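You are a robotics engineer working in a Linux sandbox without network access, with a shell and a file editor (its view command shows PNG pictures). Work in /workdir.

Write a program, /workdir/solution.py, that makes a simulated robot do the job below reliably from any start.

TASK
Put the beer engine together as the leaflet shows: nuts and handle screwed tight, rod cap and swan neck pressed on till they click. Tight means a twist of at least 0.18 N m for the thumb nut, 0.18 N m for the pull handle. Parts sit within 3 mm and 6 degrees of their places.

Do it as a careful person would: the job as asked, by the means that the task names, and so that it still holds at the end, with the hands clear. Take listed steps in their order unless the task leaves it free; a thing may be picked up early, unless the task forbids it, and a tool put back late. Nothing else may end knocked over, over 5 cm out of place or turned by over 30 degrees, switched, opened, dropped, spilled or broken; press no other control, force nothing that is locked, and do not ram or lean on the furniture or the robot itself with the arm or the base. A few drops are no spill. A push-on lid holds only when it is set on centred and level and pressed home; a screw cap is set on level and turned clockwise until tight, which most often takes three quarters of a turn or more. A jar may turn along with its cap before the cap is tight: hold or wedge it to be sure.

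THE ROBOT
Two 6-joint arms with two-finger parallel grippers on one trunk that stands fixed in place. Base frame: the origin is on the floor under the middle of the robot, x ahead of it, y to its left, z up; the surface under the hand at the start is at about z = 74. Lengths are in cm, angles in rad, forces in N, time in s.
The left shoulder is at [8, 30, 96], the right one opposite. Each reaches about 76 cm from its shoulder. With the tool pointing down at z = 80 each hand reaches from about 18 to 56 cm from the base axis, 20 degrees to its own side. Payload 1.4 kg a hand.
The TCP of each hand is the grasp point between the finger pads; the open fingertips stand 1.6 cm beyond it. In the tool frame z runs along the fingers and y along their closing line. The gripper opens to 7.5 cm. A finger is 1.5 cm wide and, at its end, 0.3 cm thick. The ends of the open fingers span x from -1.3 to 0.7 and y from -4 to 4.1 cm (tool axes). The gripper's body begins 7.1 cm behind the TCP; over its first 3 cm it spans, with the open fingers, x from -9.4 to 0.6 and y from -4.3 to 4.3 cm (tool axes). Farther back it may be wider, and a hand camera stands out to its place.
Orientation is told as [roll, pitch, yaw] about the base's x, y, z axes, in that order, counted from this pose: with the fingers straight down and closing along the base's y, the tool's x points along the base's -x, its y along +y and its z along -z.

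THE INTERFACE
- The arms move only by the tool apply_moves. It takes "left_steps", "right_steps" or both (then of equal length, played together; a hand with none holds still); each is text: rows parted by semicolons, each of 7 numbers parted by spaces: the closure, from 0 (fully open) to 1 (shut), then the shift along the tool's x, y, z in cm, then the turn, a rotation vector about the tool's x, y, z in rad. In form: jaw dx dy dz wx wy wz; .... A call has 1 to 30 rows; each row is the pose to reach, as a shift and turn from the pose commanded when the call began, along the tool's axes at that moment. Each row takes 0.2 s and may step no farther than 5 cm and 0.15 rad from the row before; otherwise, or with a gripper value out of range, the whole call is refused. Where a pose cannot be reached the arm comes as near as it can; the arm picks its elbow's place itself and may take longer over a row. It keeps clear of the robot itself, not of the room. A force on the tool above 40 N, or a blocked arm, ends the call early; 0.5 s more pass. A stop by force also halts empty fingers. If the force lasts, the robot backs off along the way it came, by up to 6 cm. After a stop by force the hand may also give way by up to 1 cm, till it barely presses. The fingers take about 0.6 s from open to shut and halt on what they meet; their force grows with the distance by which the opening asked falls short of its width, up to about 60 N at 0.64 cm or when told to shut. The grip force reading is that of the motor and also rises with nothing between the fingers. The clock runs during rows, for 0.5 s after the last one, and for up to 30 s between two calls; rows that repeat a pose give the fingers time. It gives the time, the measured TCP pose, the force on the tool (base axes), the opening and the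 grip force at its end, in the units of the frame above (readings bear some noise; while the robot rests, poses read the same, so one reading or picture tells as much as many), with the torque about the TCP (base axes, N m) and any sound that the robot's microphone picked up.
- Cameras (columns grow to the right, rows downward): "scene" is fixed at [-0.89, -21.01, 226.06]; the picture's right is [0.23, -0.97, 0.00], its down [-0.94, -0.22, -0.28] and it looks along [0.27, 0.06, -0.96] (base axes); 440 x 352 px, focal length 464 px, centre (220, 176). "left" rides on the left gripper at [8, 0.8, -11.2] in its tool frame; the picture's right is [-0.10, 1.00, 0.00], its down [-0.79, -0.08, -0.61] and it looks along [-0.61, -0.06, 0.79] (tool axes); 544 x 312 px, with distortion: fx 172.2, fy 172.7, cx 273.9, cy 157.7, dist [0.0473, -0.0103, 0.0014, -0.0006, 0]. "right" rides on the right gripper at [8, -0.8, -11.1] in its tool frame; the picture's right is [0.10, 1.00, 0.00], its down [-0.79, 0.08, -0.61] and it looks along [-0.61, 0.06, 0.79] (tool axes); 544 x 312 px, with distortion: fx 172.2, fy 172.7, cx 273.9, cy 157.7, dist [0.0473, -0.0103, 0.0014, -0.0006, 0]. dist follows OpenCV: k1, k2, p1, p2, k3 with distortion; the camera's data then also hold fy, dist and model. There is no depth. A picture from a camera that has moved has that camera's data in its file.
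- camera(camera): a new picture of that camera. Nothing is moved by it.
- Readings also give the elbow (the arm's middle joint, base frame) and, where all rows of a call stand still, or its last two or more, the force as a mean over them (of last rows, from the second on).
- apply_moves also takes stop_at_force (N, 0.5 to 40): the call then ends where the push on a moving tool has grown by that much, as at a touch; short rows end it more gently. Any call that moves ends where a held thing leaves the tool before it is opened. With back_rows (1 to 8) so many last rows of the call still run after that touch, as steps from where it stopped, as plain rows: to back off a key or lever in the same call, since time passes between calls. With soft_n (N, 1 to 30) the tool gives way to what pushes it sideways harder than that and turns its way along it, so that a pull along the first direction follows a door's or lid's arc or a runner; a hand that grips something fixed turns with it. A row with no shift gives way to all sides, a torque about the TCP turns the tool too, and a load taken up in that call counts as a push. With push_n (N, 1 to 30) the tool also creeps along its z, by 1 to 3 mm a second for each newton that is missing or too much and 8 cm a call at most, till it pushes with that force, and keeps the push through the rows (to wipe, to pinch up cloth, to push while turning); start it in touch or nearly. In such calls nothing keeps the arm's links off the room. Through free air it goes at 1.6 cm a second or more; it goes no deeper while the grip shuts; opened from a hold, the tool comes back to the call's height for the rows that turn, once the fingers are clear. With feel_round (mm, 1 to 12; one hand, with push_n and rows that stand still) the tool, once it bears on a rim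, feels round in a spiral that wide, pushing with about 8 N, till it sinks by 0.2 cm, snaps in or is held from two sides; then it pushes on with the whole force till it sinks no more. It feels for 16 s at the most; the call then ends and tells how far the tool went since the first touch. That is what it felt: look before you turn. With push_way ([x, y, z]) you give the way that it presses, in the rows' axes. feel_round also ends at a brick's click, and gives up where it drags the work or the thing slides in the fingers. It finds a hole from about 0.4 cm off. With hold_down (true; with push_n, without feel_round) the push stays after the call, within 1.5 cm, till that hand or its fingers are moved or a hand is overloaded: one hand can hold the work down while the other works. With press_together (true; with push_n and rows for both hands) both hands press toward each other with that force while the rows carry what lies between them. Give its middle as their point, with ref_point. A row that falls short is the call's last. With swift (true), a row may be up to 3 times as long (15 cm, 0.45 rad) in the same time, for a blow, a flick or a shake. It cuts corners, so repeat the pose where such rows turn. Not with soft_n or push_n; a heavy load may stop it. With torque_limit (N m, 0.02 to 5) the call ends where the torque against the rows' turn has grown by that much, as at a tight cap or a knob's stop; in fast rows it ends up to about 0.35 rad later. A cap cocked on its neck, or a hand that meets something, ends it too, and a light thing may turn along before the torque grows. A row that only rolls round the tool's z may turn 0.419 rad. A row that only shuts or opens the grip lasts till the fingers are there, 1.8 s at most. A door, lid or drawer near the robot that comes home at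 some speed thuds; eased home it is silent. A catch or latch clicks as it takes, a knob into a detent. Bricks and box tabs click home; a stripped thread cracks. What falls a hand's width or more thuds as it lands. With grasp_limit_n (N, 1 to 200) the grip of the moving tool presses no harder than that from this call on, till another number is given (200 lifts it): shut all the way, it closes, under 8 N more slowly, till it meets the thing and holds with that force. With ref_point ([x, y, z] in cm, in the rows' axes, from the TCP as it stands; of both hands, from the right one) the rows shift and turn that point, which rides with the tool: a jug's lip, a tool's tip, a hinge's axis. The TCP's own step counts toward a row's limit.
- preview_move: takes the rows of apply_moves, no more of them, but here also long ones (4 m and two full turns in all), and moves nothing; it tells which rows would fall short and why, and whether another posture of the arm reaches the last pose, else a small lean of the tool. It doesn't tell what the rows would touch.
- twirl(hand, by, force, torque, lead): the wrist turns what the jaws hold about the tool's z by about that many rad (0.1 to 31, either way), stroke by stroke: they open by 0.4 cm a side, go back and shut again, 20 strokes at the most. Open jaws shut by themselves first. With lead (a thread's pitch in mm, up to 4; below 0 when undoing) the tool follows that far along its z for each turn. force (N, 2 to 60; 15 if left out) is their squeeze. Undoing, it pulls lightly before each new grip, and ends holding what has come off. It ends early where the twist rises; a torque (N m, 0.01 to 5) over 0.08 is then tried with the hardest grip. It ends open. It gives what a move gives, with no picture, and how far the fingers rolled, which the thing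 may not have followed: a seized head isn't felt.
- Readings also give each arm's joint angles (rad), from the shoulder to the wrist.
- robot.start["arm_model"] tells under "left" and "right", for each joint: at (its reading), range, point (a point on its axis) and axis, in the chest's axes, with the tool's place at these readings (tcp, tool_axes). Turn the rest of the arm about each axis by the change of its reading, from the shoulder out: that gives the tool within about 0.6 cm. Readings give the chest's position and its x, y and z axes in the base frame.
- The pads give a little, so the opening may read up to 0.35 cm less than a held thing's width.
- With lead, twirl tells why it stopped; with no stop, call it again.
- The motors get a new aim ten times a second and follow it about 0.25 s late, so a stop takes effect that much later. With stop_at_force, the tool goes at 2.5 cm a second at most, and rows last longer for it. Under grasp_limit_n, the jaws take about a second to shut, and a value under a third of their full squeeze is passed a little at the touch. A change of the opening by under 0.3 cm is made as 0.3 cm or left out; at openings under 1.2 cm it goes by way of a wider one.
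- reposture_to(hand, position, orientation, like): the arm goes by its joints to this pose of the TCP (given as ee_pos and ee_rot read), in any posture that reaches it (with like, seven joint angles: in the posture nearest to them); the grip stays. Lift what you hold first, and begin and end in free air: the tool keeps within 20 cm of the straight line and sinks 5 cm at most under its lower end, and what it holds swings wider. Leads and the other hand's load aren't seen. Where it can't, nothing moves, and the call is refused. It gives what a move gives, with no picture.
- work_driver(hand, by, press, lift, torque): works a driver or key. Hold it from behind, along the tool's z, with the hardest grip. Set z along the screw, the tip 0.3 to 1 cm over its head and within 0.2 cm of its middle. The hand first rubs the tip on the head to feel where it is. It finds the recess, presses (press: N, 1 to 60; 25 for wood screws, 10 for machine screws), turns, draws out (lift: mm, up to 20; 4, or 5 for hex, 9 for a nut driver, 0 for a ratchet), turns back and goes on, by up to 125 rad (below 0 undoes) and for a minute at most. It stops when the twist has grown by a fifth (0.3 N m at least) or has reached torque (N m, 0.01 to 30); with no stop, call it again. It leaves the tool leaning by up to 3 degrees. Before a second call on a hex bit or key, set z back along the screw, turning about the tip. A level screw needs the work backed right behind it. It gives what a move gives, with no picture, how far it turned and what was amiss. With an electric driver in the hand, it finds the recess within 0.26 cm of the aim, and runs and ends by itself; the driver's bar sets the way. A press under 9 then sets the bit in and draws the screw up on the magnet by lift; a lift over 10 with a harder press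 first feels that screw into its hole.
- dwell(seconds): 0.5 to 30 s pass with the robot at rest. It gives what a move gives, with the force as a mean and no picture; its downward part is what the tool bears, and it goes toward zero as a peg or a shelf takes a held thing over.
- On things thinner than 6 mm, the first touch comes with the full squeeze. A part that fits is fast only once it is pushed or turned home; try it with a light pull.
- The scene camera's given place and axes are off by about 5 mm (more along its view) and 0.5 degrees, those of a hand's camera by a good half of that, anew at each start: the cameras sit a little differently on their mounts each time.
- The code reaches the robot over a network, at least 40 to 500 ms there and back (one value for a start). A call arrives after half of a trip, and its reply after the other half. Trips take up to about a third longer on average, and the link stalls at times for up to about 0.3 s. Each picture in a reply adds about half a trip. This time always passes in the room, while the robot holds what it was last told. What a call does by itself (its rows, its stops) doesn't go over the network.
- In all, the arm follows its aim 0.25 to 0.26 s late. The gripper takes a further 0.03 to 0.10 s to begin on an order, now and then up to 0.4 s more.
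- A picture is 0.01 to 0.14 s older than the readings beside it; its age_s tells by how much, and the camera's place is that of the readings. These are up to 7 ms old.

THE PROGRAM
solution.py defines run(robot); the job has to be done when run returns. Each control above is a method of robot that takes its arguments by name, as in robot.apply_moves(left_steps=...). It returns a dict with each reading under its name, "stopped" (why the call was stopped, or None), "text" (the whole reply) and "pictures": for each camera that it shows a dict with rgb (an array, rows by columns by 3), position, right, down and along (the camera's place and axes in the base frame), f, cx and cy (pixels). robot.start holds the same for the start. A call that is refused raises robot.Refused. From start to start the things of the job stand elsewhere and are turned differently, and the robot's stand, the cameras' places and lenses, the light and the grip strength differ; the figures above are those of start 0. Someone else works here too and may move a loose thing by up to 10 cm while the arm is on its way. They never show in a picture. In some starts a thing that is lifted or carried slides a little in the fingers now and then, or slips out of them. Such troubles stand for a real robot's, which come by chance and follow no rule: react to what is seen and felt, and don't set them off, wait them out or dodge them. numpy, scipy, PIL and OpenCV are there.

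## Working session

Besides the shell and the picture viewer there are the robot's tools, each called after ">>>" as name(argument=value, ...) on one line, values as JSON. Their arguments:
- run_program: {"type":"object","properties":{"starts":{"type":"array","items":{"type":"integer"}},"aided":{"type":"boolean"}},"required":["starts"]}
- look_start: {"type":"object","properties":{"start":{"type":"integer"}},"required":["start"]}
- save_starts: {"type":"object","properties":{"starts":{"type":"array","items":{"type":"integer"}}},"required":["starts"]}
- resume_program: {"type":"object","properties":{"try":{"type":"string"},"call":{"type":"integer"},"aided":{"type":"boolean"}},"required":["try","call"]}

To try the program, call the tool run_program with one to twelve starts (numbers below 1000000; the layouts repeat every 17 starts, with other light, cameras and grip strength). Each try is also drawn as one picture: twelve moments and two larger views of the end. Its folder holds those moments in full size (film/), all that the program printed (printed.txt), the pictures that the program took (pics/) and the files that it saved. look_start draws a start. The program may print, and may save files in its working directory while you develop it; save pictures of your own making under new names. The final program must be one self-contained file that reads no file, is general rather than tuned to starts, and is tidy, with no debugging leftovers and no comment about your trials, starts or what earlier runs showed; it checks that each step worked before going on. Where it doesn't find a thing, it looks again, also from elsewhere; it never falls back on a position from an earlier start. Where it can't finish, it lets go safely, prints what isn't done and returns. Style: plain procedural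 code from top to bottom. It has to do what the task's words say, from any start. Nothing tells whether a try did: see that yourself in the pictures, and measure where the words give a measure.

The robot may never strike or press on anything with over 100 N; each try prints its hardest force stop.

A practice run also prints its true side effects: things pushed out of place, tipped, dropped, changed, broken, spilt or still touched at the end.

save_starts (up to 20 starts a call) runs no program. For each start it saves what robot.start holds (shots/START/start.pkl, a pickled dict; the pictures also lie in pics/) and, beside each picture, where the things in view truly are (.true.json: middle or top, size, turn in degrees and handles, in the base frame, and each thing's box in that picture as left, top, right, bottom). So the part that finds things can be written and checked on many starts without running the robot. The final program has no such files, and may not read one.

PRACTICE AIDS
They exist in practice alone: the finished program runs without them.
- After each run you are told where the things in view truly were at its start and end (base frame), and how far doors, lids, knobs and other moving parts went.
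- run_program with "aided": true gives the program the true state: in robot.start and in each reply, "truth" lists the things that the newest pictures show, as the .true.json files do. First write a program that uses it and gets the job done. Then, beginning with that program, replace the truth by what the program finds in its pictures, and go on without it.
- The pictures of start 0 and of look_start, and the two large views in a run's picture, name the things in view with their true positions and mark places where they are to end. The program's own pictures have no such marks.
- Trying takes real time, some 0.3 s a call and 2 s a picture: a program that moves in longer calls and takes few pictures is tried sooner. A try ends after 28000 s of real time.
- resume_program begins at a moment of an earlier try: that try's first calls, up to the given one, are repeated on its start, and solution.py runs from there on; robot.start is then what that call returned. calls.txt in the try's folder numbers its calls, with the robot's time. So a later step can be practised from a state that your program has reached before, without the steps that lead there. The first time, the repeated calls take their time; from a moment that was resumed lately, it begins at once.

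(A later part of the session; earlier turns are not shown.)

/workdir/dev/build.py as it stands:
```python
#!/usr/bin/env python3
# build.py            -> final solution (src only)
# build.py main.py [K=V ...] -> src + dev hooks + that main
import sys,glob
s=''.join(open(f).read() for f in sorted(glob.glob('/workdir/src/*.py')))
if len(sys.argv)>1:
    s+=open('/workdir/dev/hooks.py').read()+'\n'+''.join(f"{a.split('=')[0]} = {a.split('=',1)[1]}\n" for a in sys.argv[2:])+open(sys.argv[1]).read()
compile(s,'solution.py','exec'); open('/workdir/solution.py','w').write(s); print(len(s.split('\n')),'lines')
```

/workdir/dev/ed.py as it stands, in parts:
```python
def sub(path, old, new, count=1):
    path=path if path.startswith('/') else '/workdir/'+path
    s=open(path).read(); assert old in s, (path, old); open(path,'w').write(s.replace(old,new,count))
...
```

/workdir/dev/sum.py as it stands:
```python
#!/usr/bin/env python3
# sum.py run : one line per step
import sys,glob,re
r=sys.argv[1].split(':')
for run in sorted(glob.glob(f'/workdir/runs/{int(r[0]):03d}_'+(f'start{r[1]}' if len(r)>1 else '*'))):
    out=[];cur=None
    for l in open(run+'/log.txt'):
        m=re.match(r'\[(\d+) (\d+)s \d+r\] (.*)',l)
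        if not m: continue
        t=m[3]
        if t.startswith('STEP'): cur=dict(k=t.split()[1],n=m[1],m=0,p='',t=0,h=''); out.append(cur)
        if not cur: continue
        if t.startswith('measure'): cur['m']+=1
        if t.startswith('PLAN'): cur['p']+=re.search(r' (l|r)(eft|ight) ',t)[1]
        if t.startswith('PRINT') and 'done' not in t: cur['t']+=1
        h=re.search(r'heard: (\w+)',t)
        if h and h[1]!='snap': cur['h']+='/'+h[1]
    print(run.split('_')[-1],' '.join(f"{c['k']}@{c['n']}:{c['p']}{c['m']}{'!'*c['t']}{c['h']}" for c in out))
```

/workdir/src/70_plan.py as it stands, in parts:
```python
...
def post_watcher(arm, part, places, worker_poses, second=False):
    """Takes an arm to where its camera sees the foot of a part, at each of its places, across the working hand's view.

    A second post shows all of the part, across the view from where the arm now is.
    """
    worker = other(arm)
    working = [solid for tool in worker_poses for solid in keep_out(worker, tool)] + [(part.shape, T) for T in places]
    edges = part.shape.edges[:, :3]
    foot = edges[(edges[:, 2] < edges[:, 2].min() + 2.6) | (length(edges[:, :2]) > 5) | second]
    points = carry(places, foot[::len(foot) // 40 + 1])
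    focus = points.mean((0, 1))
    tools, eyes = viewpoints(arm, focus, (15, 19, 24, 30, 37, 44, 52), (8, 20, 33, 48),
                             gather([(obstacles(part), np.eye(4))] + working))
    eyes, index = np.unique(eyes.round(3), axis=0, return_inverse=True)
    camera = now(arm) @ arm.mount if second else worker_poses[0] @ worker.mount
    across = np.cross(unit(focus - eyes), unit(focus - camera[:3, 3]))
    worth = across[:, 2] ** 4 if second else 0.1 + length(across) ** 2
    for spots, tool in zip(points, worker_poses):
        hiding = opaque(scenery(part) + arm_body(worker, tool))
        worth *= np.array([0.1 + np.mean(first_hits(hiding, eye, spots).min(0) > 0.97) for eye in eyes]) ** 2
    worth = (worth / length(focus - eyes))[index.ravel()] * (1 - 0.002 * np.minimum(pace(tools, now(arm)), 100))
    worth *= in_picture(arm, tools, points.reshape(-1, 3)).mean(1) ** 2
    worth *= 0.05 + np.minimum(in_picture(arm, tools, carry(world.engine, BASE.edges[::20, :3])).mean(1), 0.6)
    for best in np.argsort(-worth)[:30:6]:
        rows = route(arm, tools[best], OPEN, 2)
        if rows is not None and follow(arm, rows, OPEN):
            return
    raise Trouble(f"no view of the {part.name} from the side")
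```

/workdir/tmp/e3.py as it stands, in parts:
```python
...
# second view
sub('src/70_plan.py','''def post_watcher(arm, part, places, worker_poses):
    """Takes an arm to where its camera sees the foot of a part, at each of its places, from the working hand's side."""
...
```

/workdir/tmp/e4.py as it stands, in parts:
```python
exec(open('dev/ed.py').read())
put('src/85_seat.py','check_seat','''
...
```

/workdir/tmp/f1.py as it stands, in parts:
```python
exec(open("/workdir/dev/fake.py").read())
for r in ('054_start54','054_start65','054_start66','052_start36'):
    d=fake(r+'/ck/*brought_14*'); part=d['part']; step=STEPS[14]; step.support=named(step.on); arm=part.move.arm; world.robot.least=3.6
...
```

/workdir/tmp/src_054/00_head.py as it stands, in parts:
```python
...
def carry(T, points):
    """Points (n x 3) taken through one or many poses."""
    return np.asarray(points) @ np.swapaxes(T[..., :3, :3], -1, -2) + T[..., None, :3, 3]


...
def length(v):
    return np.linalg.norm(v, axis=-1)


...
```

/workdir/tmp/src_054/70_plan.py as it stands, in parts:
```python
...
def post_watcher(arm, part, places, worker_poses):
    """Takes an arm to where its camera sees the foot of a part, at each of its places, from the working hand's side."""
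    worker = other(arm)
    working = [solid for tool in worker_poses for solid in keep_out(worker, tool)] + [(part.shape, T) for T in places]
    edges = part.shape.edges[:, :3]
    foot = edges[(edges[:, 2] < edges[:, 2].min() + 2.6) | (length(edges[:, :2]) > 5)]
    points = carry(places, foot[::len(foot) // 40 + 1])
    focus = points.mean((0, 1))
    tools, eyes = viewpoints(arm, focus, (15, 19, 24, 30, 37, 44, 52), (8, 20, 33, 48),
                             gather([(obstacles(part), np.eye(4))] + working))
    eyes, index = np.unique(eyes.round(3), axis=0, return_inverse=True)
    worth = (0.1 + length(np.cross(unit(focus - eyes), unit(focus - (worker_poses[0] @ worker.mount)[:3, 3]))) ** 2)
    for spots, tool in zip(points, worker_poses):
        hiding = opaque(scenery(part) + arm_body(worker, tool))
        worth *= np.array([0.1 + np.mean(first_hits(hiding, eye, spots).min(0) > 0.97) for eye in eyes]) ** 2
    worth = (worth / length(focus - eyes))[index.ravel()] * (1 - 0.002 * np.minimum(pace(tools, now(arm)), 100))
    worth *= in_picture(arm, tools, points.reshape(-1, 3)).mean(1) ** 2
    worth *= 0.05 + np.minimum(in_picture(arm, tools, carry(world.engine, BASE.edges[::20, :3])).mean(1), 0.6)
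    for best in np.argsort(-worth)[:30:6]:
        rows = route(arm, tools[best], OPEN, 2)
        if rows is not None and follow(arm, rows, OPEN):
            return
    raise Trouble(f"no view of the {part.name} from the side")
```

```bash
cd /workdir && cat > tmp/e5.py <<'E'
exec(open('dev/ed.py').read())
sub('src/70_plan.py','''| (length(edges[:, :2]) > 5) | second]
    points = carry(places, foot[::len(foot) // 40 + 1])
''','''| (length(edges[:, :2]) > 5)]
    points = carry(places, np.outer(np.linspace(0.3, 1.1, 9), part.kind.middle) if second else foot[::len(foot) // 40 + 1])
''')
sub('src/70_plan.py','A second post shows all of the part,','A second post shows the body of the part,')
E
python3 tmp/e5.py; sed -i '/^for pat in/,$d' tmp/f1.py; sed -i "s#'052_start36')#'052_start36','054_start55','054_start56','054_start62','052_start18')#" tmp/f1.py;  OMP_NUM_THREADS=1 python3 tmp/f1.py | grep -v "post ()"
```

```text
054_start54 right
  post (True,) [ -8.19 -37.79  39.55] 0.3
  post (False,) [-26.23 -11.34  24.11] 0.3
054_start65 right
  post (True,) [ -0.49 -40.3   39.55] 0.3
  post (False,) [-24.64 -10.35  31.62] 0.4
054_start66 right
  post (True,) [-22.19 -27.66  39.55] 0.1
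  post (False,) [-26.28 -11.31  24.11] 0.1
052_start36 left
  post (True,) [ 30.75 -19.79  28.68] 0.4
  post (False,) [32.25  2.57 22.31] 0.4
054_start55 right
  post (True,) [ -8.16 -37.81  39.55] 0.3
  post (False,) [-24.49 -10.83  31.62] 0.4
054_start56 right
  post (True,) [ -8.37 -37.74  39.55] 0.2
  post (False,) [-30.84 -12.71  34.01] 0.2
054_start62 right
  post (True,) [-17.13 -23.4   37.16] 0.1
  post (False,) [-24.44 -10.93  31.62] 0.2
052_start18 right
  post (True,) [ -4.39 -28.14  44.65] 0.7
  post (False,) [-15.54  -7.48  35.3 ] 0.7
```

```bash
cd /workdir && python3 dev/build.py dev/m_run.py RESUME=None LAST=14 && rm -rf tmp/src_055 && cp -r src tmp/src_055
```

```text
2790 lines
```

>>> run_program(starts=[69,71,72,73,74,76,77,78,81,82,83,84], aided=true)

```text
start 69: the program ran to its end; ended at 1866 s after 1067 calls; force stops 0; side effects: none; picture: runs/055_start69/film.png
truly, at the start (base frame, cm): inlet poppet middle [40.1, 27.6, 75.3], turned 133.0 degrees; sealing ring middle [59.2, -11.2, 77.0], turned -117.0 degrees; pump cylinder middle [24.4, 30.1, 77.7], turned -57.0 degrees; piston middle [42.6, 40.8, 80.0], turned -73.0 degrees; cylinder head middle [36.4, 8.6, 75.3], turned -78.0 degrees; gland bush middle [21.0, 37.1, 75.1], turned -20.0 degrees; rocker arm middle [29.7, -11.5, 76.6], turned -163.0 degrees; pivot pin middle [54.5, -17.8, 76.8], turned -117.0 degrees; drip catcher middle [34.1, 37.4, 75.0], turned -83.0 degrees; pump clip middle [40.1, -29.4, 78.2], turned 64.0 degrees; thumb nut middle [35.3, 28.5, 74.8], turned -91.0 degrees; thumb nut middle [25.8, 22.9, 74.8], turned 50.0 degrees; rod cap middle [47.6, -1.3, 74.9], turned 45.0 degrees; swan neck middle [49.2, 53.4, 82.6], turned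 -96.0 degrees; pull handle middle [54.6, -24.6, 85.5], turned -117.0 degrees; peg board middle [56.2, -17.0, 75.7], turned -117.0 degrees
truly, at the end (base frame, cm): cylinder head middle [52.1, 18.9, 85.0], turned -90.0 degrees; gland bush middle [52.1, 17.4, 85.5], turned 135.0 degrees; rocker arm middle [52.1, 12.7, 90.2], turned -92.0 degrees; pivot pin middle [51.3, 8.9, 88.8], turned -90.0 degrees; drip catcher middle [52.0, 28.6, 77.2], turned -90.0 degrees; pump clip middle [51.3, 8.9, 94.2], turned -91.0 degrees; thumb nut middle [56.3, 17.5, 86.2], turned 33.0 degrees; thumb nut middle [47.7, 17.5, 86.2], turned 92.0 degrees; rod cap middle [52.2, 17.4, 89.6], turned -48.0 degrees; swan neck middle [51.9, 25.2, 93.0], turned -88.0 degrees; pull handle middle [52.0, 9.0, 100.7], turned -94.0 degrees; parts block middle [45.6, 56.9, 75.0], turned -96.0 degrees
654 rod cap: the left arm stopped in row 10 (left hand): the held thing le
881 pump clip: the pump clip is not where it was
1065 done

start 71: the program ran to its end; ended at 2559 s after 1267 calls; force stops 0; side effects: none; picture: runs/055_start71/film.png
truly, at the start (base frame, cm): inlet poppet middle [66.4, 46.5, 75.3], turned 8.0 degrees; sealing ring middle [52.7, -18.8, 77.0], turned -66.0 degrees; pump cylinder middle [34.0, 31.7, 77.7], turned 52.0 degrees; piston middle [45.1, 13.5, 80.0], turned 145.0 degrees; cylinder head middle [37.6, -9.8, 75.3], turned 20.0 degrees; gland bush middle [43.7, 21.8, 75.1], turned 47.0 degrees; rocker arm middle [30.9, -25.8, 76.6], turned -76.0 degrees; pivot pin middle [54.8, -26.6, 76.8], turned -66.0 degrees; drip catcher middle [35.7, 48.8, 75.0], turned 172.0 degrees; pump clip middle [39.8, -35.5, 78.2], turned -48.0 degrees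; thumb nut middle [46.7, 6.0, 74.8], turned 71.0 degrees; thumb nut middle [51.5, -1.8, 74.8], turned 35.0 degrees; rod cap middle [31.2, 10.2, 74.9], turned 39.0 degrees; swan neck middle [57.2, 35.9, 82.6], turned -90.0 degrees; pull handle middle [60.2, -30.9, 85.5], turned -66.0 degrees; peg board middle [55.3, -24.8, 75.7], turned -66.0 degrees
truly, at the end (base frame, cm): sealing ring middle [62.0, 7.5, 76.4], turned -62.0 degrees; pump cylinder middle [62.0, 7.4, 80.4], turned 107.0 degrees; piston middle [62.1, 7.4, 83.8], turned 125.0 degrees; cylinder head middle [62.1, 8.9, 85.0], turned -90.0 degrees; gland bush middle [62.1, 7.4, 85.5], turned 15.0 degrees; rocker arm middle [62.1, 2.7, 90.2], turned -91.0 degrees; pivot pin middle [61.3, -1.1, 88.8], turned -90.0 degrees; drip catcher middle [62.2, 18.8, 77.5], turned 90.0 degrees; pump clip middle [61.3, -1.1, 94.2], turned -92.0 degrees; thumb nut middle [57.7, 7.5, 86.2], turned 49.0 degrees; thumb nut middle [66.3, 7.5, 86.2], turned 133.0 degrees; rod cap middle [62.2, 7.4, 89.6], turned 79.0 degrees; swan neck middle [62.2, 15.2, 93.0], turned -93.0 degrees; pull handle middle [62.0, -1.1, 100.7], turned -25.0 degrees; parts block middle [53.2, 39.1, 75.0], turned -90.0 degrees
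106 sealing ring: the sealing ring is not on its seat
666 rocker arm: the right arm stopped in row 4 (right hand): the held thin
1006 swan neck: the swan neck points past the drip catcher
1108 pump clip: the pump clip has turned in the hand
1265 done

start 72: the program ran to its end; ended at 1949 s after 1099 calls; force stops 0; side effects: none; picture: runs/055_start72/film.png
truly, at the start (base frame, cm): inlet poppet middle [66.2, 22.6, 75.3], turned -44.0 degrees; sealing ring middle [50.0, -20.0, 77.0], turned -90.0 degrees; pump cylinder middle [28.6, 51.4, 77.7], turned -72.0 degrees; piston middle [38.1, 26.1, 80.0], turned 116.0 degrees; cylinder head middle [32.8, -25.1, 75.3], turned 166.0 degrees; gland bush middle [43.8, 10.1, 75.1], turned 112.0 degrees; rocker arm middle [45.0, -47.7, 76.6], turned 151.0 degrees; pivot pin middle [48.8, -28.0, 76.8], turned -90.0 degrees; drip catcher middle [32.0, 15.9, 75.0], turned -155.0 degrees; pump clip middle [63.1, -27.4, 78.2], turned -146.0 degrees; thumb nut middle [37.5, 2.7, 74.8], turned -31.0 degrees; thumb nut middle [39.4, -6.5, 74.8], turned -7.0 degrees; rod cap middle [46.3, -12.0, 74.9], turned 35.0 degrees; swan neck middle [58.9, 40.4, 82.6], turned -71.0 degrees; pull handle middle [52.0, -34.0, 85.5], turned -90.0 degrees; peg board middle [50.0, -26.5, 75.7], turned -90.0 degrees
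truly, at the end (base frame, cm): sealing ring middle [57.0, 2.5, 76.4], turned -82.0 degrees; pump cylinder middle [57.1, 2.5, 80.4], turned -82.0 degrees; piston middle [57.0, 2.5, 83.8], turned 22.0 degrees; cylinder head middle [57.0, 4.0, 85.0], turned -90.0 degrees; gland bush middle [43.8, 10.1, 75.1], turned 112.0 degrees; rocker arm middle [45.0, -47.7, 76.6], turned 151.0 degrees; pivot pin middle [48.8, -28.0, 76.8], turned -90.0 degrees; drip catcher middle [32.0, 15.9, 75.0], turned -155.0 degrees; pump clip middle [63.1, -27.4, 78.2], turned -146.0 degrees; thumb nut middle [61.3, 2.5, 86.2], turned -23.0 degrees; thumb nut middle [52.7, 2.5, 86.2], turned 167.0 degrees; rod cap middle [46.3, -12.0, 74.9], turned 35.0 degrees; swan neck middle [58.9, 40.4, 82.6], turned -71.0 degrees; pull handle middle [52.0, -34.0, 85.5], turned -90.0 degrees; parts block middle [54.2, 42.0, 75.0], turned -71.0 degrees; peg board middle [50.0, -26.5, 75.7], turned -90.0 degrees
383 thumb nut: the right arm stopped in row 4 (right hand): the held thing
572 thumb nut: the thumb nut does not get tight
768 thumb nut: the thumb nut is not on its seat
822 thumb nut: the thumb nut is not on its seat
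876 thumb nut: the thumb nut is not on its seat
930 thumb nut: the thumb nut is not on its seat
981 thumb nut: the left arm stopped in row 4 (left hand): the held thing l
1042 thumb nut: the thumb nut is not on its seat
1097 thumb nut: the thumb nut is not on its seat
1097 STOP the thumb nut could not be fitted

start 73: the program ran to its end; ended at 1947 s after 1095 calls; force stops 0; side effects: none; picture: runs/055_start73/film.png
truly, at the start (base frame, cm): inlet poppet middle [34.6, 32.0, 75.3], turned -150.0 degrees; sealing ring middle [53.2, -22.8, 77.0], turned -83.0 degrees; pump cylinder middle [45.4, 48.0, 77.7], turned 94.0 degrees; piston middle [45.9, 37.2, 80.0], turned 25.0 degrees; cylinder head middle [33.9, -25.6, 75.3], turned -54.0 degrees; gland bush middle [52.0, 0.1, 75.1], turned -137.0 degrees; rocker arm middle [35.0, -41.5, 76.6], turned 103.0 degrees; pivot pin middle [53.1, -30.9, 76.8], turned -83.0 degrees; drip catcher middle [41.9, 9.8, 75.0], turned -145.0 degrees; pump clip middle [63.4, -49.1, 78.2], turned 178.0 degrees; thumb nut middle [50.3, 18.5, 74.8], turned 160.0 degrees; thumb nut middle [48.7, -5.1, 74.8], turned -178.0 degrees; rod cap middle [34.9, -2.0, 74.9], turned 148.0 degrees; swan neck middle [64.9, 29.4, 82.6], turned -108.0 degrees; pull handle middle [57.0, -36.4, 85.5], turned -83.0 degrees; parts block middle [62.1, 33.6, 75.0], turned -108.0 degrees
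truly, at the end (base frame, cm): sealing ring middle [62.1, -2.5, 76.4], turned -90.0 degrees; pump cylinder middle [62.0, -2.6, 80.4], turned 90.0 degrees; piston middle [62.0, -2.5, 83.8], turned -117.0 degrees; cylinder head middle [62.1, -1.1, 85.0], turned -90.0 degrees; gland bush middle [62.0, -2.6, 85.5], turned -161.0 degrees; rocker arm middle [62.1, -7.3, 90.2], turned -91.0 degrees; pivot pin middle [61.2, -11.1, 88.8], turned -90.0 degrees; drip catcher middle [62.0, 8.7, 77.2], turned 90.0 degrees; pump clip middle [61.3, -11.1, 94.2], turned -91.0 degrees; thumb nut middle [57.7, -2.5, 86.2], turned 142.0 degrees; thumb nut middle [66.3, -2.5, 86.2], turned -155.0 degrees; rod cap middle [62.1, -2.5, 89.6], turned 102.0 degrees; swan neck middle [61.9, 5.1, 93.0], turned -87.0 degrees; pull handle middle [62.0, -11.0, 100.7], turned -41.0 degrees; peg board middle [54.2, -29.3, 75.7], turned -82.0 degrees
803 drip catcher: the drip catcher is not where it was
1093 done

start 74: the program ran to its end; ended at 1973 s after 1013 calls; force stops 2, the hardest at 44 N; side effects: none; picture: runs/055_start74/film.png
truly, at the start (base frame, cm): inlet poppet middle [65.1, 40.8, 75.3], turned 28.0 degrees; sealing ring middle [52.4, -19.3, 77.0], turned -55.0 degrees; pump cylinder middle [36.1, 49.0, 77.7], turned -24.0 degrees; piston middle [28.8, 26.4, 80.0], turned 87.0 degrees; cylinder head middle [32.9, -6.9, 75.3], turned 49.0 degrees; gland bush middle [67.7, 34.6, 75.1], turned 156.0 degrees; rocker arm middle [34.2, -34.6, 76.6], turned -40.0 degrees; pivot pin middle [56.0, -26.6, 76.8], turned -55.0 degrees; drip catcher middle [39.1, 21.5, 75.0], turned 24.0 degrees; pump clip middle [29.8, -21.8, 78.2], turned 9.0 degrees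; thumb nut middle [48.0, 11.8, 74.8], turned 3.0 degrees; thumb nut middle [46.8, -4.0, 74.8], turned 9.0 degrees; rod cap middle [30.3, 35.9, 74.9], turned -85.0 degrees; swan neck middle [54.3, 39.1, 82.6], turned -92.0 degrees; pull handle middle [62.1, -29.6, 85.5], turned -55.0 degrees; peg board middle [56.2, -24.6, 75.7], turned -55.0 degrees
truly, at the end (base frame, cm): sealing ring middle [57.0, 7.5, 76.4], turned -72.0 degrees; pump cylinder middle [57.1, 7.4, 80.4], turned -23.0 degrees; piston middle [57.2, 7.5, 83.8], turned 156.0 degrees; cylinder head middle [57.1, 9.0, 85.0], turned -90.0 degrees; gland bush middle [57.1, 7.5, 85.5], turned 135.0 degrees; rocker arm middle [57.1, 2.8, 90.2], turned -92.0 degrees; pivot pin middle [56.3, -1.0, 88.8], turned -89.0 degrees; drip catcher middle [56.9, 18.7, 77.2], turned -90.0 degrees; pump clip middle [56.3, -1.0, 94.2], turned -92.0 degrees; thumb nut middle [52.7, 7.5, 86.2], turned -5.0 degrees; thumb nut middle [61.3, 7.5, 86.2], turned 86.0 degrees; rod cap middle [57.2, 7.5, 89.6], turned -111.0 degrees; swan neck middle [56.9, 15.2, 93.0], turned -87.0 degrees; pull handle middle [57.0, -0.9, 100.7], turned -6.0 degrees; parts block middle [50.4, 42.4, 75.0], turned -92.0 degrees
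1011 done

start 76: the program ran to its end; ended at 1991 s after 1193 calls; force stops 0; side effects: none; picture: runs/055_start76/film.png
truly, at the start (base frame, cm): inlet poppet middle [41.2, 31.5, 75.3], turned -63.0 degrees; sealing ring middle [69.8, -13.8, 77.0], turned -104.0 degrees; pump cylinder middle [39.3, 54.7, 77.7], turned -103.0 degrees; piston middle [37.8, 38.0, 80.0], turned -56.0 degrees; cylinder head middle [35.7, -5.7, 75.3], turned 20.0 degrees; gland bush middle [49.1, 27.3, 75.1], turned -81.0 degrees; rocker arm middle [49.6, -39.3, 76.6], turned 94.0 degrees; pivot pin middle [66.7, -21.3, 76.8], turned -104.0 degrees; drip catcher middle [45.6, 16.7, 75.0], turned -52.0 degrees; pump clip middle [49.6, -22.6, 78.2], turned -96.0 degrees; thumb nut middle [32.0, 7.4, 74.8], turned 165.0 degrees; thumb nut middle [34.5, 16.6, 74.8], turned 49.0 degrees; rod cap middle [30.8, 30.9, 74.9], turned -82.0 degrees; swan neck middle [67.0, 41.1, 82.6], turned -91.0 degrees; pull handle middle [68.3, -27.9, 85.5], turned -104.0 degrees; peg board middle [68.2, -20.1, 75.7], turned -104.0 degrees
truly, at the end (base frame, cm): sealing ring middle [62.0, 7.6, 76.4], turned -115.0 degrees; pump cylinder middle [62.0, 7.4, 80.5], turned -102.0 degrees; piston middle [62.1, 7.5, 83.8], turned -159.0 degrees; cylinder head middle [62.1, 9.0, 85.0], turned -91.0 degrees; gland bush middle [62.1, 7.4, 85.5], turned -100.0 degrees; rocker arm middle [62.1, 2.8, 90.2], turned -91.0 degrees; pivot pin middle [61.3, -1.0, 88.8], turned -90.0 degrees; drip catcher middle [62.0, 18.8, 77.2], turned -90.0 degrees; pump clip middle [61.3, -1.0, 94.2], turned -91.0 degrees; thumb nut middle [57.7, 7.5, 86.2], turned -170.0 degrees; thumb nut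 middle [66.3, 7.5, 86.2], turned -144.0 degrees; rod cap middle [62.1, 7.5, 89.6], turned 175.0 degrees; swan neck middle [62.1, 15.2, 93.1], turned -90.0 degrees; pull handle middle [62.0, -1.0, 100.7], turned -62.0 degrees
170 pump cylinder: the pump cylinder is not where it was
1141 pull handle: the right arm stopped in row 21 (right hand): the held th
1191 done

start 77: the program ran to its end; ended at 2018 s after 1116 calls; force stops 0; side effects: none; picture: runs/055_start77/film.png
truly, at the start (base frame, cm): inlet poppet middle [41.8, 34.7, 75.3], turned 56.0 degrees; sealing ring middle [54.5, -23.8, 77.0], turned -109.0 degrees; pump cylinder middle [45.7, 47.1, 77.7], turned -100.0 degrees; piston middle [35.9, 24.6, 80.0], turned -174.0 degrees; cylinder head middle [34.4, -21.4, 75.3], turned 64.0 degrees; gland bush middle [52.2, 8.4, 75.1], turned -81.0 degrees; rocker arm middle [32.6, -36.9, 76.6], turned 105.0 degrees; pivot pin middle [50.8, -31.0, 76.8], turned -109.0 degrees; drip catcher middle [44.6, 11.4, 75.0], turned 104.0 degrees; pump clip middle [61.0, -53.8, 78.2], turned -145.0 degrees; thumb nut middle [75.2, -20.8, 74.8], turned -41.0 degrees; thumb nut middle [47.8, -10.6, 74.8], turned -122.0 degrees; rod cap middle [39.2, 1.9, 74.9], turned -37.0 degrees; swan neck middle [63.2, 30.1, 82.6], turned -85.0 degrees; pull handle middle [51.9, -37.7, 85.5], turned -109.0 degrees; parts block middle [59.0, 32.8, 75.0], turned -85.0 degrees
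truly, at the end (base frame, cm): sealing ring middle [62.0, -2.5, 76.4], turned 179.0 degrees; pump cylinder middle [62.0, -2.6, 80.4], turned -108.0 degrees; piston middle [62.1, -2.5, 83.8], turned 97.0 degrees; cylinder head middle [62.0, -1.0, 85.0], turned -91.0 degrees; gland bush middle [62.1, -2.5, 85.5], turned -110.0 degrees; rocker arm middle [62.1, -7.3, 90.2], turned -91.0 degrees; pivot pin middle [61.3, -11.0, 88.8], turned -90.0 degrees; drip catcher middle [62.0, 8.7, 77.2], turned 90.0 degrees; pump clip middle [61.3, -11.0, 94.2], turned -92.0 degrees; thumb nut middle [57.7, -2.5, 86.2], turned 72.0 degrees; thumb nut middle [66.3, -2.5, 86.2], turned -79.0 degrees; rod cap middle [62.2, -2.5, 89.6], turned -50.0 degrees; swan neck middle [62.0, 5.2, 93.0], turned -89.0 degrees; pull handle middle [62.0, -11.0, 100.7], turned -95.0 degrees; peg board middle [52.5, -30.0, 75.7], turned -109.0 degrees
610 gland bush: the gland bush is not where it was
1114 done

start 78: the program ran to its end; ended at 1903 s after 1122 calls; force stops 0; side effects: none; picture: runs/055_start78/film.png
truly, at the start (base frame, cm): inlet poppet middle [32.8, 37.0, 75.3], turned -163.0 degrees; sealing ring middle [50.1, -18.8, 77.0], turned -89.0 degrees; pump cylinder middle [50.3, 55.2, 77.7], turned 121.0 degrees; piston middle [29.2, 50.8, 80.0], turned -133.0 degrees; cylinder head middle [40.0, -0.2, 75.3], turned 104.0 degrees; gland bush middle [40.7, 20.2, 75.1], turned -178.0 degrees; rocker arm middle [76.8, -21.1, 76.6], turned 105.0 degrees; pivot pin middle [49.0, -26.8, 76.8], turned -89.0 degrees; drip catcher middle [29.0, 20.1, 75.0], turned 92.0 degrees; pump clip middle [31.0, -40.0, 78.2], turned -123.0 degrees; thumb nut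 middle [31.8, -17.5, 74.8], turned 23.0 degrees; thumb nut middle [44.9, -9.8, 74.8], turned 87.0 degrees; rod cap middle [32.7, -22.9, 74.9], turned 39.0 degrees; swan neck middle [49.9, 32.0, 82.6], turned -106.0 degrees; pull handle middle [52.3, -32.8, 85.5], turned -89.0 degrees; peg board middle [50.2, -25.3, 75.7], turned -89.0 degrees
truly, at the end (base frame, cm): sealing ring middle [57.0, 2.5, 76.4], turned -79.0 degrees; pump cylinder middle [57.1, 2.5, 80.4], turned 56.0 degrees; piston middle [57.1, 2.5, 83.8], turned 101.0 degrees; cylinder head middle [57.1, 3.9, 85.0], turned -90.0 degrees; gland bush middle [57.1, 2.5, 85.5], turned -166.0 degrees; rocker arm middle [57.1, -2.3, 90.2], turned -91.0 degrees; pivot pin middle [56.3, -6.1, 88.8], turned -90.0 degrees; drip catcher middle [57.0, 13.7, 77.2], turned 90.0 degrees; pump clip middle [56.3, -6.1, 94.2], turned -91.0 degrees; thumb nut middle [52.7, 2.5, 86.2], turned -26.0 degrees; thumb nut middle [61.3, 2.5, 86.2], turned 160.0 degrees; rod cap middle [57.1, 2.5, 89.6], turned 83.0 degrees; swan neck middle [57.1, 10.1, 93.0], turned -91.0 degrees; pull handle middle [57.0, -6.0, 100.7], turned -59.0 degrees; parts block middle [46.9, 36.1, 75.0], turned -106.0 degrees; peg board middle [50.2, -25.3, 75.7], turned -89.0 degrees
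920 swan neck: the swan neck points past the drip catcher
1120 done

start 81: the program ran to its end; ended at 1751 s after 991 calls; force stops 0; side effects: none; picture: runs/055_start81/film.png
truly, at the start (base frame, cm): inlet poppet middle [38.3, 63.6, 75.3], turned 64.0 degrees; sealing ring middle [51.5, -13.4, 77.0], turned -94.0 degrees; pump cylinder middle [30.1, 38.7, 77.7], turned 24.0 degrees; piston middle [48.4, 18.7, 80.0], turned -87.0 degrees; cylinder head middle [32.7, -1.4, 75.3], turned 168.0 degrees; gland bush middle [51.7, 29.9, 75.1], turned 68.0 degrees; rocker arm middle [35.5, -15.7, 76.6], turned -31.0 degrees; pivot pin middle [49.7, -21.3, 76.8], turned -94.0 degrees; drip catcher middle [31.8, 12.6, 75.0], turned -59.0 degrees; pump clip middle [35.1, -26.7, 78.2], turned -48.0 degrees; thumb nut middle [39.8, 20.7, 74.8], turned 99.0 degrees; thumb nut middle [27.2, -25.7, 74.8], turned 150.0 degrees; rod cap middle [47.2, 25.3, 74.9], turned 132.0 degrees; swan neck middle [52.7, 42.2, 82.6], turned -91.0 degrees; pull handle middle [52.5, -27.5, 85.5], turned -94.0 degrees; peg board middle [51.0, -19.9, 75.7], turned -94.0 degrees
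truly, at the end (base frame, cm): sealing ring middle [57.0, 7.5, 76.4], turned -99.0 degrees; pump cylinder middle [57.0, 7.5, 80.4], turned -79.0 degrees; piston middle [57.0, 7.5, 83.8], turned -124.0 degrees; cylinder head middle [57.1, 8.9, 85.0], turned -90.0 degrees; gland bush middle [57.0, 7.5, 85.5], turned 41.0 degrees; rocker arm middle [57.0, 2.8, 90.2], turned -90.0 degrees; pivot pin middle [56.3, -1.0, 88.8], turned -89.0 degrees; drip catcher middle [57.0, 18.7, 77.2], turned 90.0 degrees; pump clip middle [56.2, -0.9, 94.2], turned -93.0 degrees; thumb nut middle [61.3, 7.5, 86.2], turned 86.0 degrees; thumb nut middle [52.7, 7.5, 86.2], turned 120.0 degrees; rod cap middle [57.0, 7.5, 89.6], turned 111.0 degrees; swan neck middle [57.1, 15.2, 93.0], turned -90.0 degrees; pull handle middle [57.0, -0.9, 100.7], turned -21.0 degrees; parts block middle [48.8, 45.5, 75.0], turned -91.0 degrees; peg board middle [51.1, -19.9, 75.7], turned -94.0 degrees
989 done

start 82: the program ran to its end; ended at 2103 s after 1332 calls; force stops 0; side effects: none; picture: runs/055_start82/film.png
truly, at the start (base frame, cm): inlet poppet middle [39.7, 56.8, 75.3], turned -155.0 degrees; sealing ring middle [55.0, -15.0, 77.0], turned -90.0 degrees; pump cylinder middle [41.0, 24.8, 77.7], turned -67.0 degrees; piston middle [50.3, 8.4, 80.0], turned -162.0 degrees; cylinder head middle [37.0, -16.3, 75.3], turned -76.0 degrees; gland bush middle [38.2, 44.9, 75.1], turned 177.0 degrees; rocker arm middle [37.8, -32.7, 76.6], turned 179.0 degrees; pivot pin middle [53.8, -23.0, 76.8], turned -90.0 degrees; drip catcher middle [35.9, 35.5, 75.0], turned -127.0 degrees; pump clip middle [75.4, -33.7, 78.2], turned -42.0 degrees; thumb nut middle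 [35.0, 15.2, 74.8], turned -8.0 degrees; thumb nut middle [42.6, 14.9, 74.8], turned 56.0 degrees; rod cap middle [33.7, 7.3, 74.9], turned -64.0 degrees; swan neck middle [69.8, 43.5, 82.6], turned -78.0 degrees; pull handle middle [57.0, -29.0, 85.5], turned -90.0 degrees; peg board middle [55.0, -21.5, 75.7], turned -90.0 degrees
truly, at the end (base frame, cm): sealing ring middle [62.1, 7.5, 76.4], turned -89.0 degrees; pump cylinder middle [62.0, 7.4, 80.4], turned -18.0 degrees; piston middle [62.0, 7.4, 83.8], turned -140.0 degrees; cylinder head middle [62.0, 8.9, 85.0], turned -90.0 degrees; gland bush middle [62.1, 7.5, 85.5], turned -151.0 degrees; rocker arm middle [62.1, 2.7, 90.2], turned -91.0 degrees; pivot pin middle [61.3, -1.0, 88.8], turned -90.0 degrees; drip catcher middle [62.0, 18.5, 77.6], turned 90.0 degrees; pump clip middle [61.3, -1.1, 94.2], turned -91.0 degrees; thumb nut middle [57.7, 7.5, 86.2], turned -78.0 degrees; thumb nut middle [66.3, 7.5, 86.2], turned 73.0 degrees; rod cap middle [62.1, 7.4, 89.6], turned 17.0 degrees; swan neck middle [61.9, 15.2, 93.0], turned -88.0 degrees; pull handle middle [62.0, -1.1, 100.7], turned -52.0 degrees
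179 pump cylinder: the pump cylinder has turned in the hand
890 drip catcher: the drip catcher is not where it was
965 drip catcher: the drip catcher is not on its seat
981 swan neck: the swan neck is not where it was
1090 pump clip: the hand shut to 0.7 cm on the pump clip
1304 pull handle: the right arm stopped in row 18 (right hand): the held th
1330 done

start 83: the program ran to its end; ended at 2725 s after 1328 calls; force stops 0; side effects: none; picture: runs/055_start83/film.png
truly, at the start (base frame, cm): inlet poppet middle [35.0, 6.4, 75.3], turned 11.0 degrees; sealing ring middle [58.1, -39.7, 77.0], turned -89.0 degrees; pump cylinder middle [39.7, 35.0, 77.7], turned -160.0 degrees; piston middle [51.4, -13.8, 80.0], turned 10.0 degrees; cylinder head middle [36.4, -26.2, 75.3], turned -7.0 degrees; gland bush middle [65.6, 18.2, 75.1], turned -39.0 degrees; rocker arm middle [41.5, -41.6, 76.6], turned 50.0 degrees; pivot pin middle [57.1, -47.7, 76.8], turned -89.0 degrees; drip catcher middle [45.5, 2.8, 75.0], turned -173.0 degrees; pump clip middle [43.1, -61.9, 78.2], turned -67.0 degrees; thumb nut middle [31.6, -7.7, 74.8], turned 116.0 degrees; thumb nut middle [52.4, -6.8, 74.8], turned 3.0 degrees; rod cap middle [43.7, -14.4, 74.9], turned 158.0 degrees; swan neck middle [57.8, 17.7, 82.6], turned -86.0 degrees; pull handle middle [60.4, -53.7, 85.5], turned -89.0 degrees; parts block middle [53.6, 20.5, 75.0], turned -86.0 degrees
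truly, at the end (base frame, cm): sealing ring middle [62.1, -12.5, 76.4], turned -60.0 degrees; pump cylinder middle [62.0, -12.6, 80.4], turned -142.0 degrees; piston middle [62.0, -12.5, 83.8], turned 16.0 degrees; cylinder head middle [62.0, -11.0, 85.0], turned -90.0 degrees; gland bush middle [62.0, -12.5, 85.5], turned -161.0 degrees; rocker arm middle [62.0, -17.3, 90.2], turned -91.0 degrees; pivot pin middle [61.3, -21.1, 88.8], turned -90.0 degrees; drip catcher middle [61.9, -1.4, 77.2], turned 90.0 degrees; pump clip middle [61.3, -21.0, 94.2], turned -91.0 degrees; thumb nut middle [66.3, -12.5, 86.2], turned 49.0 degrees; thumb nut middle [57.7, -12.5, 86.2], turned 0.0 degrees; rod cap middle [62.0, -12.5, 89.6], turned -113.0 degrees; swan neck middle [62.0, -4.8, 93.0], turned -91.0 degrees; pull handle middle [62.0, -21.0, 100.7], turned -38.0 degrees; peg board middle [58.3, -46.2, 75.7], turned -89.0 degrees
646 gland bush: the gland bush is not on its seat
821 pivot pin: the pivot pin is not where it was
991 swan neck: the swan neck points past the drip catcher
1112 pump clip: the hand shut to 0.34 cm on the pump clip
1326 done

start 84: the program ran to its end; ended at 2803 s after 1213 calls; force stops 0; side effects: none; picture: runs/055_start84/film.png
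truly, at the start (base frame, cm): inlet poppet middle [54.3, 43.8, 75.3], turned 41.0 degrees; sealing ring middle [60.3, -38.0, 77.0], turned -98.0 degrees; pump cylinder middle [37.7, 20.8, 77.7], turned 8.0 degrees; piston middle [49.4, -8.2, 80.0], turned -15.0 degrees; cylinder head middle [38.3, -24.5, 75.3], turned 70.0 degrees; gland bush middle [32.9, 11.7, 75.1], turned -1.0 degrees; rocker arm middle [32.9, -53.8, 76.6], turned 99.0 degrees; pivot pin middle [58.0, -45.7, 76.8], turned -98.0 degrees; drip catcher middle [37.8, -5.2, 75.0], turned 114.0 degrees; pump clip middle [41.7, -54.5, 78.2], turned 73.0 degrees; thumb nut middle [52.9, -27.4, 74.8], turned 152.0 degrees; thumb nut middle [33.1, -42.6, 74.8], turned -104.0 degrees; rod cap middle [48.3, -17.6, 74.9], turned -97.0 degrees; swan neck middle [55.3, 15.8, 82.6], turned -96.0 degrees; pull handle middle [60.2, -52.1, 85.5], turned -98.0 degrees; parts block middle [51.7, 19.3, 75.0], turned -96.0 degrees
truly, at the end (base frame, cm): sealing ring middle [62.0, -12.5, 76.4], turned -167.0 degrees; pump cylinder middle [62.0, -12.5, 80.4], turned -48.0 degrees; piston middle [62.0, -12.4, 83.8], turned -2.0 degrees; cylinder head middle [61.9, -11.0, 85.0], turned -89.0 degrees; gland bush middle [62.0, -12.4, 85.5], turned -44.0 degrees; rocker arm middle [62.0, -17.2, 90.2], turned -91.0 degrees; pivot pin middle [61.3, -21.0, 88.8], turned -90.0 degrees; drip catcher middle [62.0, -1.2, 77.2], turned 90.0 degrees; pump clip middle [61.3, -20.9, 94.2], turned -91.0 degrees; thumb nut middle [66.3, -12.5, 86.2], turned 108.0 degrees; thumb nut middle [57.7, -12.5, 86.2], turned 21.0 degrees; rod cap middle [62.1, -12.4, 89.6], turned -88.0 degrees; swan neck middle [61.8, -4.8, 93.0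], turned -89.0 degrees; pull handle middle [62.0, -20.9, 100.7], turned -65.0 degrees; parts block middle [51.6, 19.3, 75.0], turned -96.0 degrees
325 thumb nut: the right arm stopped in row 5 (right hand): the held thing
502 thumb nut: the thumb nut does not run down its thread
892 drip catcher: the left arm stopped in row 4 (left hand): the held thin
1211 done
```

```bash
cd /workdir && ls && wc -l src/*.py && python3 dev/sum.py 55 | head -120
```

```text
dev
moves.txt
pics
runs
shots
snaps
solution.py
src
start0
tmp
    90 src/00_head.py
   159 src/10_shapes.py
    37 src/20_arm.py
   176 src/30_vision.py
   175 src/40_models.py
   114 src/50_hand.py
   180 src/60_robot.py
   396 src/70_plan.py
   153 src/72_find.py
    84 src/75_calibrate.py
   174 src/78_survey.py
   232 src/80_handle.py
   163 src/85_seat.py
   213 src/86_finish.py
    42 src/88_steps.py
   138 src/90_main.py
  2526 total
start69 0@71:l3 1@103:l4 2@137:l5 3@174:l5 4@220:l8 5@274:l4 6@344:l5 7@523:l10 8@580:rl6 9@641:ll4!/thud 10@726:r6 11@771:l7 12@819:l7 13@876:rrr7! 14@985:r6
start71 0@65:l3! 1@133:l5 2@174:l4 3@211:l7 4@265:r7 5@316:l5 6@398:l5 7@587:l10 8@652:rr21! 9@815:l6 10@856:r6 11@904:l8 12@954:ll14!/pop 13@1065:r23! 14@1176:r6
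start72 0@65:l4 1@100:l5 2@139:l6 3@184:l6 4@234:l7 5@285:l6 6@370:rl5!!!!!!!!!!
start73 0@71:l4 1@108:l5 2@148:l4 3@184:l5 4@231:r9 5@289:r6 6@374:l10 7@599:r10 8@662:rr5 9@719:r5 10@756:r5 11@798:ll5! 12@881:l6 13@933:rr7 14@1001:r7
start74 0@64:l3 1@99:l4 2@134:l5 3@175:l6 4@224:rl7 5@293:l5 6@373:l6 7@557:l14 8@645:r5 9@686:l6 10@726:r5 11@769:l5 12@808:l6 13@862:r8 14@912:r9
start76 0@78:rl3 1@127:l6 2@168:ll5! 3@248:l8 4@331:r7 5@381:l6 6@464:l4 7@677:l11 8@742:rr12 9@836:l4 10@872:r5 11@916:l5 12@953:l6 13@1004:r11 14@1068:r6!
start77 0@71:r3 1@102:l4 2@138:l4 3@174:r5 4@221:rr9 5@297:r5 6@380:rr5 7@604:rr9! 8@705:rr6 9@766:r5 10@800:r5 11@842:l7 12@890:l6 13@941:rr6 14@1006:r5
start78 0@80:l4 1@117:l5 2@155:l7 3@205:l6 4@253:rl9 5@329:l5 6@417:r5 7@601:ll10 8@682:rl7 9@751:l4 10@784:r6 11@830:l5 12@869:lr14!/pop 13@983:r8 14@1033:r6
start81 0@72:l3 1@107:l4 2@142:l4 3@179:l5 4@224:l7 5@275:l6 6@358:r5 7@544:l12 8@611:r6 9@655:l5 10@694:r6 11@740:l5 12@779:l7 13@834:r7 14@882:r6
start82 0@64:l3 1@95:l4 2@130:l22! 3@234:l7 4@295:rl9 5@370:l6 6@452:l6 7@673:l10 8@733:l12 9@807:l5 10@843:r5 11@886:ll5!! 12@977:ll6! 13@1080:rrrl11! 14@1232:r6!
start83 0@79:r3 1@110:l4 2@147:l5 3@187:r6 4@243:r9 5@300:r6 6@389:r5 7@554:lrr22! 8@717:rr6 9@778:r6 10@817:rr4! 11@899:l5 12@940:lr12!/pop 13@1103:rr8! 14@1199:r6
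start84 0@78:r3 1@109:l5 2@148:r5 3@188:r6 4@237:rr9 5@313:rrr6!! 6@535:r5 7@681:r9 8@737:rr5 9@794:r6 10@833:r6 11@879:ll5! 12@970:l6 13@1019:rr7 14@1084:r6
```

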